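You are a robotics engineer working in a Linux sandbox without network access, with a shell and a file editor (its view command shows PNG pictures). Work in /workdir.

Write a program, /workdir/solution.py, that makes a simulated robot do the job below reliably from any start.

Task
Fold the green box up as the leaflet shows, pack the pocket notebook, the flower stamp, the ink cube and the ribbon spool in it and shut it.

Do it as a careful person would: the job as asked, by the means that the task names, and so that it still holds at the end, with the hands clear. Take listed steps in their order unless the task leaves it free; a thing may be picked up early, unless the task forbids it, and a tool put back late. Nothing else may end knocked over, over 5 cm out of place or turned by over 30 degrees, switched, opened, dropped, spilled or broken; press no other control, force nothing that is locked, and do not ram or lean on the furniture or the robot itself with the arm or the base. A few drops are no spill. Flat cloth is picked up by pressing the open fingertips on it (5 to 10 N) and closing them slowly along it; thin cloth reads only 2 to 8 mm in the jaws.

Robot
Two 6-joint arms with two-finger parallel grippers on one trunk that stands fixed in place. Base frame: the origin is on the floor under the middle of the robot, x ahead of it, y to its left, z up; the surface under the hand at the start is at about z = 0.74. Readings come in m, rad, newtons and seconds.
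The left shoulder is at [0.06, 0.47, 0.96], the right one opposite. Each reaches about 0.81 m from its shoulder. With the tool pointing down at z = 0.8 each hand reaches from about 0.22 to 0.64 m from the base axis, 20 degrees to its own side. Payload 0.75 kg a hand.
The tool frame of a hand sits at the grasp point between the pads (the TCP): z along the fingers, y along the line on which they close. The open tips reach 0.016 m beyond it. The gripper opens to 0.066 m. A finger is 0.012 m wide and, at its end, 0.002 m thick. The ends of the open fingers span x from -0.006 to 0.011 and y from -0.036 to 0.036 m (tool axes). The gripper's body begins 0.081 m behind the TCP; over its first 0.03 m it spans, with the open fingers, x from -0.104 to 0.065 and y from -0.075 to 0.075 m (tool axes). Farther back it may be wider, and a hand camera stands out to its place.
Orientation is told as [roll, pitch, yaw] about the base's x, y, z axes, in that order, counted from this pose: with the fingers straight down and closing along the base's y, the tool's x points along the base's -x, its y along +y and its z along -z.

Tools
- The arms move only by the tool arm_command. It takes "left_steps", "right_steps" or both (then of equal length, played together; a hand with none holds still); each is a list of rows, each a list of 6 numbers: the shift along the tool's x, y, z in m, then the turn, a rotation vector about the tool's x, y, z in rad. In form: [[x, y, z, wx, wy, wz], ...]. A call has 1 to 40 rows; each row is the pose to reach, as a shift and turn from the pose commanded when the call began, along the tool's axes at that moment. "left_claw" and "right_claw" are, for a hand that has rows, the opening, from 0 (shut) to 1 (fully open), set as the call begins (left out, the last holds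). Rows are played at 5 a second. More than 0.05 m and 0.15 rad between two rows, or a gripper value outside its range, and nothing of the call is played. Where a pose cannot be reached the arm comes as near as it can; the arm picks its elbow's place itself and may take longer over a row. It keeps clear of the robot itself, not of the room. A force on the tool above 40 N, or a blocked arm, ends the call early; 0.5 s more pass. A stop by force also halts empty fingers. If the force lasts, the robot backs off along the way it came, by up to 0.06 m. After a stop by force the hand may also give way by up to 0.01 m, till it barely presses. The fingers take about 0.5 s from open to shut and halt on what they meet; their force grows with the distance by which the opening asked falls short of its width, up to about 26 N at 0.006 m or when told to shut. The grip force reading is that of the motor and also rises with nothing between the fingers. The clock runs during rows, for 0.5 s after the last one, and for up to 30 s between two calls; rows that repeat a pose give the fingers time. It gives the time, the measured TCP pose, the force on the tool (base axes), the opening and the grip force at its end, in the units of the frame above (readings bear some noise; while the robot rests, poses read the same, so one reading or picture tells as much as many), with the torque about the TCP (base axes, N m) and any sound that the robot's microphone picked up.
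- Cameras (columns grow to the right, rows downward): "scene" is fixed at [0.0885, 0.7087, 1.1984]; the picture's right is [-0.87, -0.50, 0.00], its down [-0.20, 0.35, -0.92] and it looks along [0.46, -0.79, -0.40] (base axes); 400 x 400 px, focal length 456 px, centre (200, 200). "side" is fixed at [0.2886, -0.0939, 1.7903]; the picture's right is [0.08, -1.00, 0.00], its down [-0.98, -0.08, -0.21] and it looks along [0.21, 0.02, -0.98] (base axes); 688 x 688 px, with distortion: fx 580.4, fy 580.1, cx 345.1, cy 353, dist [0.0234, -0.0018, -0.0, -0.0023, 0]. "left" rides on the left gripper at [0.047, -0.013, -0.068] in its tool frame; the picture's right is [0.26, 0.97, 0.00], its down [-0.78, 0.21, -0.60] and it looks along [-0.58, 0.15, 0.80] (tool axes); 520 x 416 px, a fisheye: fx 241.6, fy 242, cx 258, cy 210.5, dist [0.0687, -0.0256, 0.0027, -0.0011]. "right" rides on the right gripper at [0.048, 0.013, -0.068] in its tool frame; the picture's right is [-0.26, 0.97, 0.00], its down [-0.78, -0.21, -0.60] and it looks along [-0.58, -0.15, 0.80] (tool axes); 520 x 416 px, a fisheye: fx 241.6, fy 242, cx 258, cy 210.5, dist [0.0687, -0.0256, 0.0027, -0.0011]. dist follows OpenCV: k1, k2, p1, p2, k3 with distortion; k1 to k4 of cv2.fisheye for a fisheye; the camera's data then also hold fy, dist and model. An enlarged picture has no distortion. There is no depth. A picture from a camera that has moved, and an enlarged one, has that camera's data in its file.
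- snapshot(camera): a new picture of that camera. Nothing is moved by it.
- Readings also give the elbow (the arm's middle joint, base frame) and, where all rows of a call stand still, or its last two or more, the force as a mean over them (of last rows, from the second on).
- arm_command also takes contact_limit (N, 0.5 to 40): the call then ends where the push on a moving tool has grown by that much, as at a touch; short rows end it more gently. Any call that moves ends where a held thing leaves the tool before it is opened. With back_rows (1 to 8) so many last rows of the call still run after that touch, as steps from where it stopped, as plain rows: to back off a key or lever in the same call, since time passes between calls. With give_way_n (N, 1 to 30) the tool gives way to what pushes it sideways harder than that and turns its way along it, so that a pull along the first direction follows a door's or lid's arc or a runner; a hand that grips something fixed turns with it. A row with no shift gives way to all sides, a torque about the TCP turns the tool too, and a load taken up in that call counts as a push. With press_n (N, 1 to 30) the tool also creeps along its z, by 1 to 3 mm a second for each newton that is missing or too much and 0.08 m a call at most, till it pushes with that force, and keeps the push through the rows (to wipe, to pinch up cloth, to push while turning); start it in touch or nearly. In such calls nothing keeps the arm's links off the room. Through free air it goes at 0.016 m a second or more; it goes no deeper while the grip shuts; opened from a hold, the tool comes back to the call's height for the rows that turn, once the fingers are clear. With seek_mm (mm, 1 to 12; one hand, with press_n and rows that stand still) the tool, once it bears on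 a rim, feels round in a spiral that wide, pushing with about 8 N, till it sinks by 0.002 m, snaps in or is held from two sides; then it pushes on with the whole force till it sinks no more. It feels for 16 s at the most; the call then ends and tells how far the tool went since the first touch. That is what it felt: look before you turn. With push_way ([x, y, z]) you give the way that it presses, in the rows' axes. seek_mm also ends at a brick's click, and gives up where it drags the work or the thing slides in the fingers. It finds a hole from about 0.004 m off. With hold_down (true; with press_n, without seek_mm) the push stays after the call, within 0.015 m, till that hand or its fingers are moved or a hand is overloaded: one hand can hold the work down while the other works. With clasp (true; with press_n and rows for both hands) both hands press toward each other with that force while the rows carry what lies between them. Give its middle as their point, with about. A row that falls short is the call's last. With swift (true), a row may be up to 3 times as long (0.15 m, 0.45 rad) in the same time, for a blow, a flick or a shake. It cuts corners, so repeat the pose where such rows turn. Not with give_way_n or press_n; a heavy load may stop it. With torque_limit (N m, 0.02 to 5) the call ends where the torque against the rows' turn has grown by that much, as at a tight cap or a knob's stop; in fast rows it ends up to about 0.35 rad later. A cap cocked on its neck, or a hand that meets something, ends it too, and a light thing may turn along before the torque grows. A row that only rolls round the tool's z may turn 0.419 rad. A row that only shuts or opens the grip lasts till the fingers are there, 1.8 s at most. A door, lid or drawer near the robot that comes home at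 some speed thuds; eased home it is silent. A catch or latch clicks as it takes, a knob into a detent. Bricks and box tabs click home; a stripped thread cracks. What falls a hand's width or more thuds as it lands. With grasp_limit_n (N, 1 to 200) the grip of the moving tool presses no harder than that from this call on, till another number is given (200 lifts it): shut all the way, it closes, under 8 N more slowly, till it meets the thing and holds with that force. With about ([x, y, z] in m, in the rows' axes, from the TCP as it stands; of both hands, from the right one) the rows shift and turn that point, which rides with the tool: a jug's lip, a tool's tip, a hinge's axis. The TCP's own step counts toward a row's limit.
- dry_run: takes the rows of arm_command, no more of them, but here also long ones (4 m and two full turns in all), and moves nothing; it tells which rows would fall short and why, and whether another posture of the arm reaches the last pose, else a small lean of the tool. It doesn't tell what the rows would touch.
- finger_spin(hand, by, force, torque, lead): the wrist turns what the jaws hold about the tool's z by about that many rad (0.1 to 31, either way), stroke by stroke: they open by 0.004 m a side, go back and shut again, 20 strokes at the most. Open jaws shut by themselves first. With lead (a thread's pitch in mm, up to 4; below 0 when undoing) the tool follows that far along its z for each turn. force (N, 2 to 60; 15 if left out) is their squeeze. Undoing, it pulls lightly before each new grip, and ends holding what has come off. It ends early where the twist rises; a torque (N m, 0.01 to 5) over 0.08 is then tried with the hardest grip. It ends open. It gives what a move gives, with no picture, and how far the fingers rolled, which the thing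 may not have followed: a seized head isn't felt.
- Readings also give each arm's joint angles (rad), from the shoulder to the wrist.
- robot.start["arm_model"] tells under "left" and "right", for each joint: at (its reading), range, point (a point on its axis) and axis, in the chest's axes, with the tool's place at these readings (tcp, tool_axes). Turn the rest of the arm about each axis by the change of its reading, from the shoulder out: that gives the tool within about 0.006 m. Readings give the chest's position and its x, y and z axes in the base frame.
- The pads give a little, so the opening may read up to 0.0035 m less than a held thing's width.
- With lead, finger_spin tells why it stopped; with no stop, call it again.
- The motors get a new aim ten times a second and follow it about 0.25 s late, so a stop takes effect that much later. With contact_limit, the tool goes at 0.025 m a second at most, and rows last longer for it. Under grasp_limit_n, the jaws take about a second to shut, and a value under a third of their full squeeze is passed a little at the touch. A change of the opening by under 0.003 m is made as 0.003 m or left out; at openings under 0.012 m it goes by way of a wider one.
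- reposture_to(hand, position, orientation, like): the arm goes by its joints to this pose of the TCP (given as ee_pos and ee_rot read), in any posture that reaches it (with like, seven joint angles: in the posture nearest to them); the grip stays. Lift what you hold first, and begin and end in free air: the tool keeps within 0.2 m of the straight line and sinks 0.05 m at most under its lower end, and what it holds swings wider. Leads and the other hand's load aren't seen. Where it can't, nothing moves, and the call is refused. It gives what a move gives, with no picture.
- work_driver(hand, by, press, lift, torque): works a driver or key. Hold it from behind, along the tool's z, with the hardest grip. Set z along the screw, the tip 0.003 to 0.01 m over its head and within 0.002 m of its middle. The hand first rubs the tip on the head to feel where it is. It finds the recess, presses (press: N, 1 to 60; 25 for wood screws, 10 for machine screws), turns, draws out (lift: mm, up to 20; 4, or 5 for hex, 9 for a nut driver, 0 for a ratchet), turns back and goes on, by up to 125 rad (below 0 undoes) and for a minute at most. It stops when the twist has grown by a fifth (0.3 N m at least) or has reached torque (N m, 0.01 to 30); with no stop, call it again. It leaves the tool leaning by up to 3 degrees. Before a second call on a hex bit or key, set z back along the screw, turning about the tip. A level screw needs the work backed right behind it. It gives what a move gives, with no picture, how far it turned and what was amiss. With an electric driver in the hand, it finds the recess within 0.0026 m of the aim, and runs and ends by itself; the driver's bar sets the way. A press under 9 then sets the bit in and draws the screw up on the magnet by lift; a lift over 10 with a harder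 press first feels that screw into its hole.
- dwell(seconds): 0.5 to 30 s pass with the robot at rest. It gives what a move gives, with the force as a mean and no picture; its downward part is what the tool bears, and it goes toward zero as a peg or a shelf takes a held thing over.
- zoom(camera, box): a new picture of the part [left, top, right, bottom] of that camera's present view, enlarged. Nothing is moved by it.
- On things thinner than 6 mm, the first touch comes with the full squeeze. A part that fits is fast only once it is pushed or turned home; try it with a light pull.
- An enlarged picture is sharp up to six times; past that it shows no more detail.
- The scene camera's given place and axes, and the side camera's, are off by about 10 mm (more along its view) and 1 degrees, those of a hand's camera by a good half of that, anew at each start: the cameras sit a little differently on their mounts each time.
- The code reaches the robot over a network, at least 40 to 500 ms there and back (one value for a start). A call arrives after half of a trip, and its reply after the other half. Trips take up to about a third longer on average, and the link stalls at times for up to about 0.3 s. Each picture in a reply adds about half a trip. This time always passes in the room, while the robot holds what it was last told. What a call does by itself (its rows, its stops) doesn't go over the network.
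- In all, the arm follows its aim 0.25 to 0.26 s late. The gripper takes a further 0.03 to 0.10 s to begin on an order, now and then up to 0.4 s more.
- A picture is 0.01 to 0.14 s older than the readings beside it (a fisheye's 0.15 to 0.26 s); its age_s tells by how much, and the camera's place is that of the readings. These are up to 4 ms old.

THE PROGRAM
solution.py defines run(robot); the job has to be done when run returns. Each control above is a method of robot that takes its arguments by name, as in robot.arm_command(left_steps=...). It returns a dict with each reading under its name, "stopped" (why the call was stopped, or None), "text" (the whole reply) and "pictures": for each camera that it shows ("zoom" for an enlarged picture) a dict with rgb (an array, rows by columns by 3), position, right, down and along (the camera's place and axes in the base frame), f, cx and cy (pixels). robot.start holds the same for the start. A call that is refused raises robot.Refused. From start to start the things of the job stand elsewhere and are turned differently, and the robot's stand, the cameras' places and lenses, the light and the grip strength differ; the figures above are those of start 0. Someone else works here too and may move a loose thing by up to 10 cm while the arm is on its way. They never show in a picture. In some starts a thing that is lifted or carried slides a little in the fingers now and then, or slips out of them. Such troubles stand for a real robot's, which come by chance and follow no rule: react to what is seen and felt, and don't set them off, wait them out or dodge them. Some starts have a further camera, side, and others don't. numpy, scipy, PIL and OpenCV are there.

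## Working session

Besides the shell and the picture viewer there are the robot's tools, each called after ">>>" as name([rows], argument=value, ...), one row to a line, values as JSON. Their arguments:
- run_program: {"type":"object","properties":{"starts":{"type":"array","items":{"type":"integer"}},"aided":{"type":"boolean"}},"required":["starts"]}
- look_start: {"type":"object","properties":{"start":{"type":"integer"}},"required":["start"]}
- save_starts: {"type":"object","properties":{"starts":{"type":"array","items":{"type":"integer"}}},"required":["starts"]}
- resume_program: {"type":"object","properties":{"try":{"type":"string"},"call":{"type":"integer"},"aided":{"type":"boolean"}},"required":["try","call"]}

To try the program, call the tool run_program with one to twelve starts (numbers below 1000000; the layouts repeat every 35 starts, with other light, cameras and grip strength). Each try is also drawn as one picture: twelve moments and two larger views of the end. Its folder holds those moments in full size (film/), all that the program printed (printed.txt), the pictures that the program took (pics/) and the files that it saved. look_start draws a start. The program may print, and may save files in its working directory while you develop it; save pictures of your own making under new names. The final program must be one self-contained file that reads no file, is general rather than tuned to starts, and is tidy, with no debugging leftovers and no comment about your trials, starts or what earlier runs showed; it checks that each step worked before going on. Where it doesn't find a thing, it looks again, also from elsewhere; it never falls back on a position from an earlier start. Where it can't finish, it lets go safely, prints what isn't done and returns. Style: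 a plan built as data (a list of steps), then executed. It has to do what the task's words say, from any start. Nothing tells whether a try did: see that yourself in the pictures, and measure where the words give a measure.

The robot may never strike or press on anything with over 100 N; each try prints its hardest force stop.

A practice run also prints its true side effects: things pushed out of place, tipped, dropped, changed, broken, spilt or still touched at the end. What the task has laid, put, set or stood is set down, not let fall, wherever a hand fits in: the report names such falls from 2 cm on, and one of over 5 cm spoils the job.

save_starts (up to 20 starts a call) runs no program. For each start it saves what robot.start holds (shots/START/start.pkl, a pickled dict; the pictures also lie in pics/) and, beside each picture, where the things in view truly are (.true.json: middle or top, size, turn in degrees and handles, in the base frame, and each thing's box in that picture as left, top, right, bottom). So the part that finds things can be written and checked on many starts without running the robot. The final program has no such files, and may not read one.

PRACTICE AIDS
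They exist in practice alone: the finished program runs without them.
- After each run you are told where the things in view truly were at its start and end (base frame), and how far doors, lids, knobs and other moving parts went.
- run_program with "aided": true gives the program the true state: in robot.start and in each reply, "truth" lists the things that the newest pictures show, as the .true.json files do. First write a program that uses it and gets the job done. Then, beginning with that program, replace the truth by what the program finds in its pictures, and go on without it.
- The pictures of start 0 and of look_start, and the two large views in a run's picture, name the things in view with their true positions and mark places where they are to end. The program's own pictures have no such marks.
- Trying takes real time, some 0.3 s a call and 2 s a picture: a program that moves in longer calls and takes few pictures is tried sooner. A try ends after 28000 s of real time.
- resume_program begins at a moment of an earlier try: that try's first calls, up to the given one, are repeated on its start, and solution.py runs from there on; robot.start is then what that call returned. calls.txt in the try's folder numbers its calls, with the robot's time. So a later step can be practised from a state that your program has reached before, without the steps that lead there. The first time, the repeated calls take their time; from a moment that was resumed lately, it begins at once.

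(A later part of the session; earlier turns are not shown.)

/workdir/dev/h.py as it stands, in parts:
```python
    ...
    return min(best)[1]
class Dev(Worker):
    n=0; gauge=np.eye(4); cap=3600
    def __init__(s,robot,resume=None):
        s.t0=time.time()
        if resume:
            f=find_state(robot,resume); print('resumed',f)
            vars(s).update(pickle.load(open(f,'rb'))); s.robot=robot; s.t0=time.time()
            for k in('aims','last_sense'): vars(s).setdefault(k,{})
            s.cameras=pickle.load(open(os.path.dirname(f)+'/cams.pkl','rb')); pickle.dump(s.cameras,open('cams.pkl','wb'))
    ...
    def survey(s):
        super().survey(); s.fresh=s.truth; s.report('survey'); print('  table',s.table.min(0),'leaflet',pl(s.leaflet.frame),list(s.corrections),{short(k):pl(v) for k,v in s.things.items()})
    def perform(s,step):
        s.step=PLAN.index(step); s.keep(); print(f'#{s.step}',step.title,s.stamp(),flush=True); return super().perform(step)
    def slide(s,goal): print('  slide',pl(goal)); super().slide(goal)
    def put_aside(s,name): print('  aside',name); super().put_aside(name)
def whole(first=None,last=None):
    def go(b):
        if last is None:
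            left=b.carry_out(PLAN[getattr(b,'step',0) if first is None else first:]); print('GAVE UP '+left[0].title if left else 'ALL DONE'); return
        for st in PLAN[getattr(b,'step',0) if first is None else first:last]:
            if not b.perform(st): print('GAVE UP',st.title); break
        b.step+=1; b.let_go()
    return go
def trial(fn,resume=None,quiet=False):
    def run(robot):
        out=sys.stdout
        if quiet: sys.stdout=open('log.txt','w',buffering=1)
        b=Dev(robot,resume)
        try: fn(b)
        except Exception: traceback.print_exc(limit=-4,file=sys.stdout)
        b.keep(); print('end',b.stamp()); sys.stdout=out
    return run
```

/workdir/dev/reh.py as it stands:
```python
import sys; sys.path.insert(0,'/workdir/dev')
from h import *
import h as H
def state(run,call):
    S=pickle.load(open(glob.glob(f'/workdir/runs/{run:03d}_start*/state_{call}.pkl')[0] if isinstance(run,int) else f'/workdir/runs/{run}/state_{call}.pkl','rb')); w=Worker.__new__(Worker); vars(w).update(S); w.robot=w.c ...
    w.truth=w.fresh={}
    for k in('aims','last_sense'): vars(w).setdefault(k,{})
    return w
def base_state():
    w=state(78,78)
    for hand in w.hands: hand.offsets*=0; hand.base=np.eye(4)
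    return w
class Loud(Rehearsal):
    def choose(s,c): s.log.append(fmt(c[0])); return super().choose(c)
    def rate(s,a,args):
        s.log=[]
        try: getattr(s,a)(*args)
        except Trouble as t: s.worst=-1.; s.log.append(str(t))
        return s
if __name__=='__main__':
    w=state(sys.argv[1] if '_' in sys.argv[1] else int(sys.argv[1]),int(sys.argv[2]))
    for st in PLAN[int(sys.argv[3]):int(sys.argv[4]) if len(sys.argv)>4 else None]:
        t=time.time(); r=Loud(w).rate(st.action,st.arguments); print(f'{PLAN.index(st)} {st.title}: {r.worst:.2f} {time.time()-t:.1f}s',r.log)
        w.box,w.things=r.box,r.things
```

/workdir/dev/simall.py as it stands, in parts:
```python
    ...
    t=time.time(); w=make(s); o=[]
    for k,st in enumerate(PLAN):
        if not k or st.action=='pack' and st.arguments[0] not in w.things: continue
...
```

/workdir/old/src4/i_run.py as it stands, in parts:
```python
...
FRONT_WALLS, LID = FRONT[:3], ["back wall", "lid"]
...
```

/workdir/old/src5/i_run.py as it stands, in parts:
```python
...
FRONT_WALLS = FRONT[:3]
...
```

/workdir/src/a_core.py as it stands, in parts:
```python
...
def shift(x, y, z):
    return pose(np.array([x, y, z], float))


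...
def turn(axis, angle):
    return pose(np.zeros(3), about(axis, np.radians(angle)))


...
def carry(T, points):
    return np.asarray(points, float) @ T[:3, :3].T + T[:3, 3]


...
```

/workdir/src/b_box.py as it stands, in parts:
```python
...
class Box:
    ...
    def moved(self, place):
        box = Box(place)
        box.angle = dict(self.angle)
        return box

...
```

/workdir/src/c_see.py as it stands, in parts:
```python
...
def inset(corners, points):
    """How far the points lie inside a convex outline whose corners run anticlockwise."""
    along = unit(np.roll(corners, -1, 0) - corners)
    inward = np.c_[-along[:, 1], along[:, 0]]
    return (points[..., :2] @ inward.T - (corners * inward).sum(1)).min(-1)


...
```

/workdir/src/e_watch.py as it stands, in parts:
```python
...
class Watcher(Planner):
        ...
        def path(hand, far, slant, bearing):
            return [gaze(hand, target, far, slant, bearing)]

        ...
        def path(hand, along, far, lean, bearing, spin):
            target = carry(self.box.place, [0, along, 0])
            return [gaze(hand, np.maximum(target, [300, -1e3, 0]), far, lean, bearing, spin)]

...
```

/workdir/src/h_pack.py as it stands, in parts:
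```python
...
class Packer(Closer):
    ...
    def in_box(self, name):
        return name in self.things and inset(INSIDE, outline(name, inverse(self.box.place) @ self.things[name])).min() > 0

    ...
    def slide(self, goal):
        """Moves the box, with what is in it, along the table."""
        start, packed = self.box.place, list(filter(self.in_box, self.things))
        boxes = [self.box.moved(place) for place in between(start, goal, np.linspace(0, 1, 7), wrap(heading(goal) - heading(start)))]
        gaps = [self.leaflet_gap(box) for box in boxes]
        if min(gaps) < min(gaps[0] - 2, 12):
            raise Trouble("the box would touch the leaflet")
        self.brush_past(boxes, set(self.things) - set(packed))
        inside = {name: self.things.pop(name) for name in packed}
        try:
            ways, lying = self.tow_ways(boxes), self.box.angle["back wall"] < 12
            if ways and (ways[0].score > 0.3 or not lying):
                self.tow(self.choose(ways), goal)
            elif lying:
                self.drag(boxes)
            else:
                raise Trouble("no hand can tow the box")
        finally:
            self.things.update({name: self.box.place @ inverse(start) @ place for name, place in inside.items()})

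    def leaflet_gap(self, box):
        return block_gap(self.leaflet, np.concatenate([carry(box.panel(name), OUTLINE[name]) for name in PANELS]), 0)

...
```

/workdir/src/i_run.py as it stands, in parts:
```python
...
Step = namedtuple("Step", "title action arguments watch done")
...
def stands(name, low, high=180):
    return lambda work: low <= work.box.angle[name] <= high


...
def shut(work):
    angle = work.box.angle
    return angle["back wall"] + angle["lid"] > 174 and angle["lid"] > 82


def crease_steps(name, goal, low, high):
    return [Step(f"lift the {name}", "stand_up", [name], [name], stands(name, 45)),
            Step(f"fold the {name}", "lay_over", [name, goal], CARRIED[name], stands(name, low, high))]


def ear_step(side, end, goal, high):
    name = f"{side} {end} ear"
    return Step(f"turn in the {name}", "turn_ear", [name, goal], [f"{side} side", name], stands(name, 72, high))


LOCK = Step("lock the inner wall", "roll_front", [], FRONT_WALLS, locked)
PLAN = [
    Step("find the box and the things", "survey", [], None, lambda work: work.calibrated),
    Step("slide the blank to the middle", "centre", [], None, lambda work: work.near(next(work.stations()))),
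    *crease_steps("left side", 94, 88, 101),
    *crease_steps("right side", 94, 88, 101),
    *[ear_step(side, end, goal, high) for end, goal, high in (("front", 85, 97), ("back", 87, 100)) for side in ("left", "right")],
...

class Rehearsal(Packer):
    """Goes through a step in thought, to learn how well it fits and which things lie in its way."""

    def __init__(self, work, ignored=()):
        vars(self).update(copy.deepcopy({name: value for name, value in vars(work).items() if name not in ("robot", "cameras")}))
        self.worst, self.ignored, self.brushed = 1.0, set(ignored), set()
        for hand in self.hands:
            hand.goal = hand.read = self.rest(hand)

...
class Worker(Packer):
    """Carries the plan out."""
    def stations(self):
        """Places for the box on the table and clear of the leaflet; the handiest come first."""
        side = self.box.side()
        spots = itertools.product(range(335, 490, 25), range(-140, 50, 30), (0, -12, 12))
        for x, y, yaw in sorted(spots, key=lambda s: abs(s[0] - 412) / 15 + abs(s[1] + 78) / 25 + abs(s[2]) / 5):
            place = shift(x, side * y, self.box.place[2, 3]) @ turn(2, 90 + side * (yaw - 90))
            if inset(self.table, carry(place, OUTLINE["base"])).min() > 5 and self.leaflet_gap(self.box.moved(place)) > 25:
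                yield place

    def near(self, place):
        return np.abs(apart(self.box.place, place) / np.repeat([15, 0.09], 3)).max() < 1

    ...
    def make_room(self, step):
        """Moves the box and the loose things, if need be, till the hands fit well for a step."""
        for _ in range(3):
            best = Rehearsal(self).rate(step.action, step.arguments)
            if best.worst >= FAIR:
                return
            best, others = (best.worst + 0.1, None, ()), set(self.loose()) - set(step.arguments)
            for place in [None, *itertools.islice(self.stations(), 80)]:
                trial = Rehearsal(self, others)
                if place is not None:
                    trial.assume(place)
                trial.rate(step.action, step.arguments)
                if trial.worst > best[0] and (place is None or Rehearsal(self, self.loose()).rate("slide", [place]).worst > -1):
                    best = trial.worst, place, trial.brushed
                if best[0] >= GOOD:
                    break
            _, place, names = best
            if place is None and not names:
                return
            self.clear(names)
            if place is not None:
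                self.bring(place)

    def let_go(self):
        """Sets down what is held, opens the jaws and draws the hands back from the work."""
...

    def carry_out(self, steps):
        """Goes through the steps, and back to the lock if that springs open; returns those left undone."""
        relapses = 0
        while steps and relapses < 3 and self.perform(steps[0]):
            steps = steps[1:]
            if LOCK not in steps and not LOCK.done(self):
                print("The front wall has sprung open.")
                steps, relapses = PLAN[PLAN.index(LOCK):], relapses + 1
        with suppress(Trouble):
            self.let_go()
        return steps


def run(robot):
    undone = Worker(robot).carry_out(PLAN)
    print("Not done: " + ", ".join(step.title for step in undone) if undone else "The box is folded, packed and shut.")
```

View /workdir/dev/m.png

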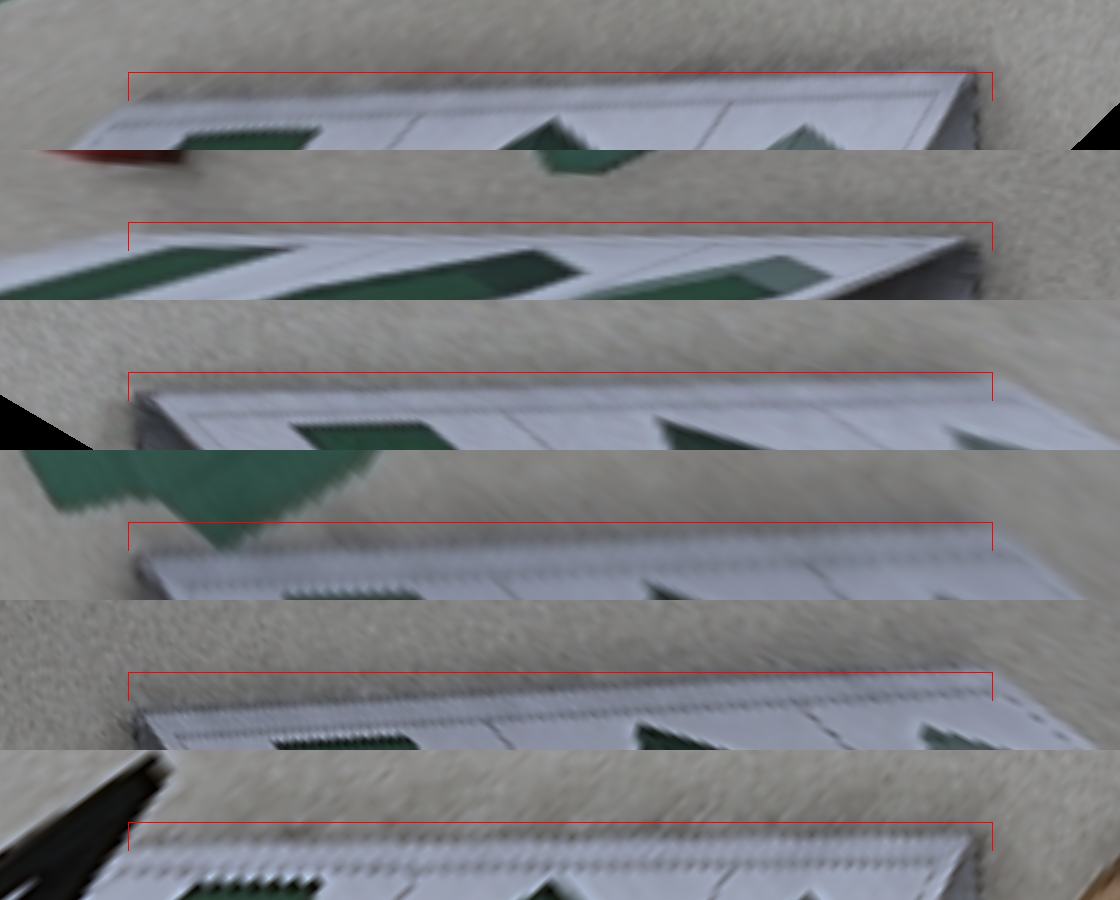

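```bash
cd /workdir; python3 - <<'E'
import sys; sys.path.insert(0,'dev'); from ed import sub
sub('i_run','''        side = self.box.side()
        spots = itertools.product(range(335, 490, 25), range(-140, 50, 30), (0, -12, 12))
        for x, y, yaw in sorted(spots, key=lambda s: abs(s[0] - 412) / 15 + abs(s[1] + 78) / 25 + abs(s[2]) / 5):
            place = shift(x, side * y, self.box.place[2, 3]) @ turn(2, 90 + side * (yaw - 90))
            if inset(self.table, carry(place, OUTLINE["base"])).min() > 5 and self.leaflet_gap(self.box.moved(place)) > 25:
                yield place
''','''        def fits(place):
            return inset(self.table, carry(place, OUTLINE["base"])).min() > 5 and self.leaflet_gap(self.box.moved(place)) > 13

        side = self.box.side()
        spots = itertools.product(range(335, 490, 25), range(-200, 80, 30), (0, -12, 12, -24, 24))
        for x, y, yaw in sorted(spots, key=lambda s: abs(s[0] - 412) / 15 + abs(s[1] + 78) / 25 + abs(s[2]) / 5):
            place = shift(x, side * y, self.box.place[2, 3]) @ turn(2, 90 + side * (yaw - 90))
            yield from itertools.islice(filter(fits, (shift(-back, 0, 0) @ place for back in range(0, 25, 6))), 1)
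''')
sub('i_run','itertools.islice(self.stations(), 80)','itertools.islice(self.stations(), 130)')
sub('h_pack','min(gaps) < min(gaps[0] - 2, 12)','min(gaps) < min(gaps[0] - 2, 5)')
s=open('src/i_run.py').read()
a=s.index('LOCK = Step'); b=s.index('class Rehearsal')
s=s[:a]+'''SURVEY = Step("find the box and the things", "survey", [], None, lambda work: work.calibrated)
LOCK = Step("lock the inner wall", "roll_front", [], FRONT_WALLS, locked)


def plan(far, near):
    """The steps after the survey. Of two like panels the one far from the robot comes first, which makes room."""
    return [
        Step("slide the blank to the middle", "centre", [], None, lambda work: work.near(next(work.stations()))),
        *crease_steps(f"{far} side", 94, 88, 101),
        *crease_steps(f"{near} side", 94, 88, 101),
        *[ear_step(side, "front", 85, 97) for side in ("left", "right")],
        *[ear_step(side, "back", 87, 100) for side in ("left", "right")],
        Step("lift the front wall", "lift_front", [], FRONT_WALLS,
             lambda work: sum(work.box.angle[name] for name in FRONT_WALLS) > 15),
        Step("raise the front wall", "raise_front", [], FRONT_WALLS, stands("front wall", 35)),
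        LOCK,
        Step("fold the back wall up", "raise_back", [90], ["front wall", *LID], stands("back wall", 28)),
        Step("lay the lid back on the table", "lay_back", [], LID, lambda work: sum(map(work.box.angle.get, LID)) < 8),
        *crease_steps(f"{far} lid wing", 93, 90.5, 98),
        *crease_steps(f"{near} lid wing", 93, 90.5, 98),
        *crease_steps("lid flap", 82, 76, 86),
        Step("raise the lid again", "raise_back", [82], ["front wall", *LID], stands("back wall", 26)),
        *[Step(f"pack the {name}", "pack", [name], [], lambda work, name=name: work.in_box(name)) for name in THINGS],
        Step("shut the lid", "shut_lid", [], LID, shut),
    ]


'''+s[b:]
a=s.index('    def carry_out')
s=s[:a]+'''    def carry_out(self, steps):
        """Goes through the steps, and back to the lock if that springs open; returns those left undone."""
        index, relapses = 0, 0
        while index < len(steps) and relapses < 3 and self.perform(steps[index]):
            index += 1
            if LOCK in steps[:index] and not LOCK.done(self):
                print("The front wall has sprung open.")
                index, relapses = steps.index(LOCK), relapses + 1
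        with suppress(Trouble):
            self.let_go()
        return steps[index:]


def run(robot):
    work = Worker(robot)
    if work.carry_out([SURVEY]):
        undone = [SURVEY, *plan("right", "left")]
    else:
        undone = work.carry_out(plan(*("right", "left")[::work.box.side()]))
    print("Not done: " + ", ".join(step.title for step in undone) if undone else "The box is folded, packed and shut.")
'''
open('src/i_run.py','w').write(s)
s=open('dev/h.py').read()
s=s.replace("class Dev(Worker):","def steps_for(w): return [SURVEY]+plan(*('right','left')[::w.box.side() if w.box else 1])\nPLAN=[SURVEY]+plan('right','left')\nclass Dev(Worker):")
s=s.replace("s.step=PLAN.index(step)","s.step=[x[:3] for x in steps_for(s)].index(step[:3])")
a=s.index("def whole("); b=s.index("def trial(")
s=s[:a]+'''def whole(first=None,last=None):
    def go(b):
        k=getattr(b,'step',0) if first is None else first
        if k==0:
            if b.carry_out([SURVEY]): print('GAVE UP survey'); return
            k=1
        P=steps_for(b)
        if last is None:
            left=b.carry_out(P[k:]); print('GAVE UP '+left[0].title if left else 'ALL DONE'); return
        for st in P[k:last]:
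            if not b.perform(st): print('GAVE UP',st.title); break
        b.step+=1; b.let_go()
    return go
'''+s[b:]
open('dev/h.py','w').write(s)
s=open('dev/simall.py').read().replace('enumerate(PLAN)','enumerate(steps_for(w))'); open('dev/simall.py','w').write(s)
s=open('dev/reh.py').read().replace('for st in PLAN[','for st in steps_for(w)[').replace('{PLAN.index(st)} ',''); open('dev/reh.py','w').write(s)
E
(python3 dev/simall.py 19 34 22 24 > /tmp/s1.txt 2>&1 &) ; timeout 570 python3 dev/simall.py 12 32 11 14 > /tmp/s2.txt 2>&1; cat /tmp/s1.txt /tmp/s2.txt
```

```text
19 101s L(536,72,-15.0) 4 #1 a:fs >(361,-80,0.0) | #2 >(335,-80,0.0) | #4 >(410,-110,12.0) | #7 >(386,-80,0.0) | #12 >(361,-80,-12.0) | #15 >(404,-80,0.0) | #24 >(398,-50,-12.0)
34 51s L(554,150,15.0) 4 #1 a:rs >(392,80,180.0) | #12 >(385,50,180.0) | #17 >(410,80,180.0) | #23 a:ic >(410,20,180.0) | #25 >(410,-40,180.0)
22 38s L(572,-96,3.0) 4 #1 a:fs >(410,-80,0.0) | #22 >(410,-50,0.0) | #24 >(410,-20,0.0)
24 44s L(554,96,3.0) 4 #1 a:pn a:rs a:ic >(398,80,180.0) | #23 >(410,20,180.0) | #25 >(410,-40,180.0)
12 109s L(530,-60,0.0) 4 #1 a:fs a:ic a:rs >(379,-80,0.0) | #2 >(360,-80,0.0) | #4 a:pn >(354,70,-24.0) | #6 >(386,-20,0.0) | #12 >(379,40,-12.0) | #16 >(410,-80,0.0) | #22 >(410,-50,0.0) | #24 >(410,-20,0.0)
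32 80s L(590,18,-15.0) 4 #1 a:rs >(386,-80,0.0) | #4 >(398,-80,0.0) | #12 >(410,-50,-12.0) | #15 >(410,-80,0.0) | #22 >(410,-50,0.0) | #24  W-0.41
11 36s L(596,12,-15.0) 4 #1 a:fs a:pn >(392,-80,0.0) | #24 >(410,-20,0.0)
14 42s L(590,-108,-3.0) 4 #1 a:pn >(410,80,180.0) | #23 >(410,20,180.0) | #25 >(410,-40,180.0)
```

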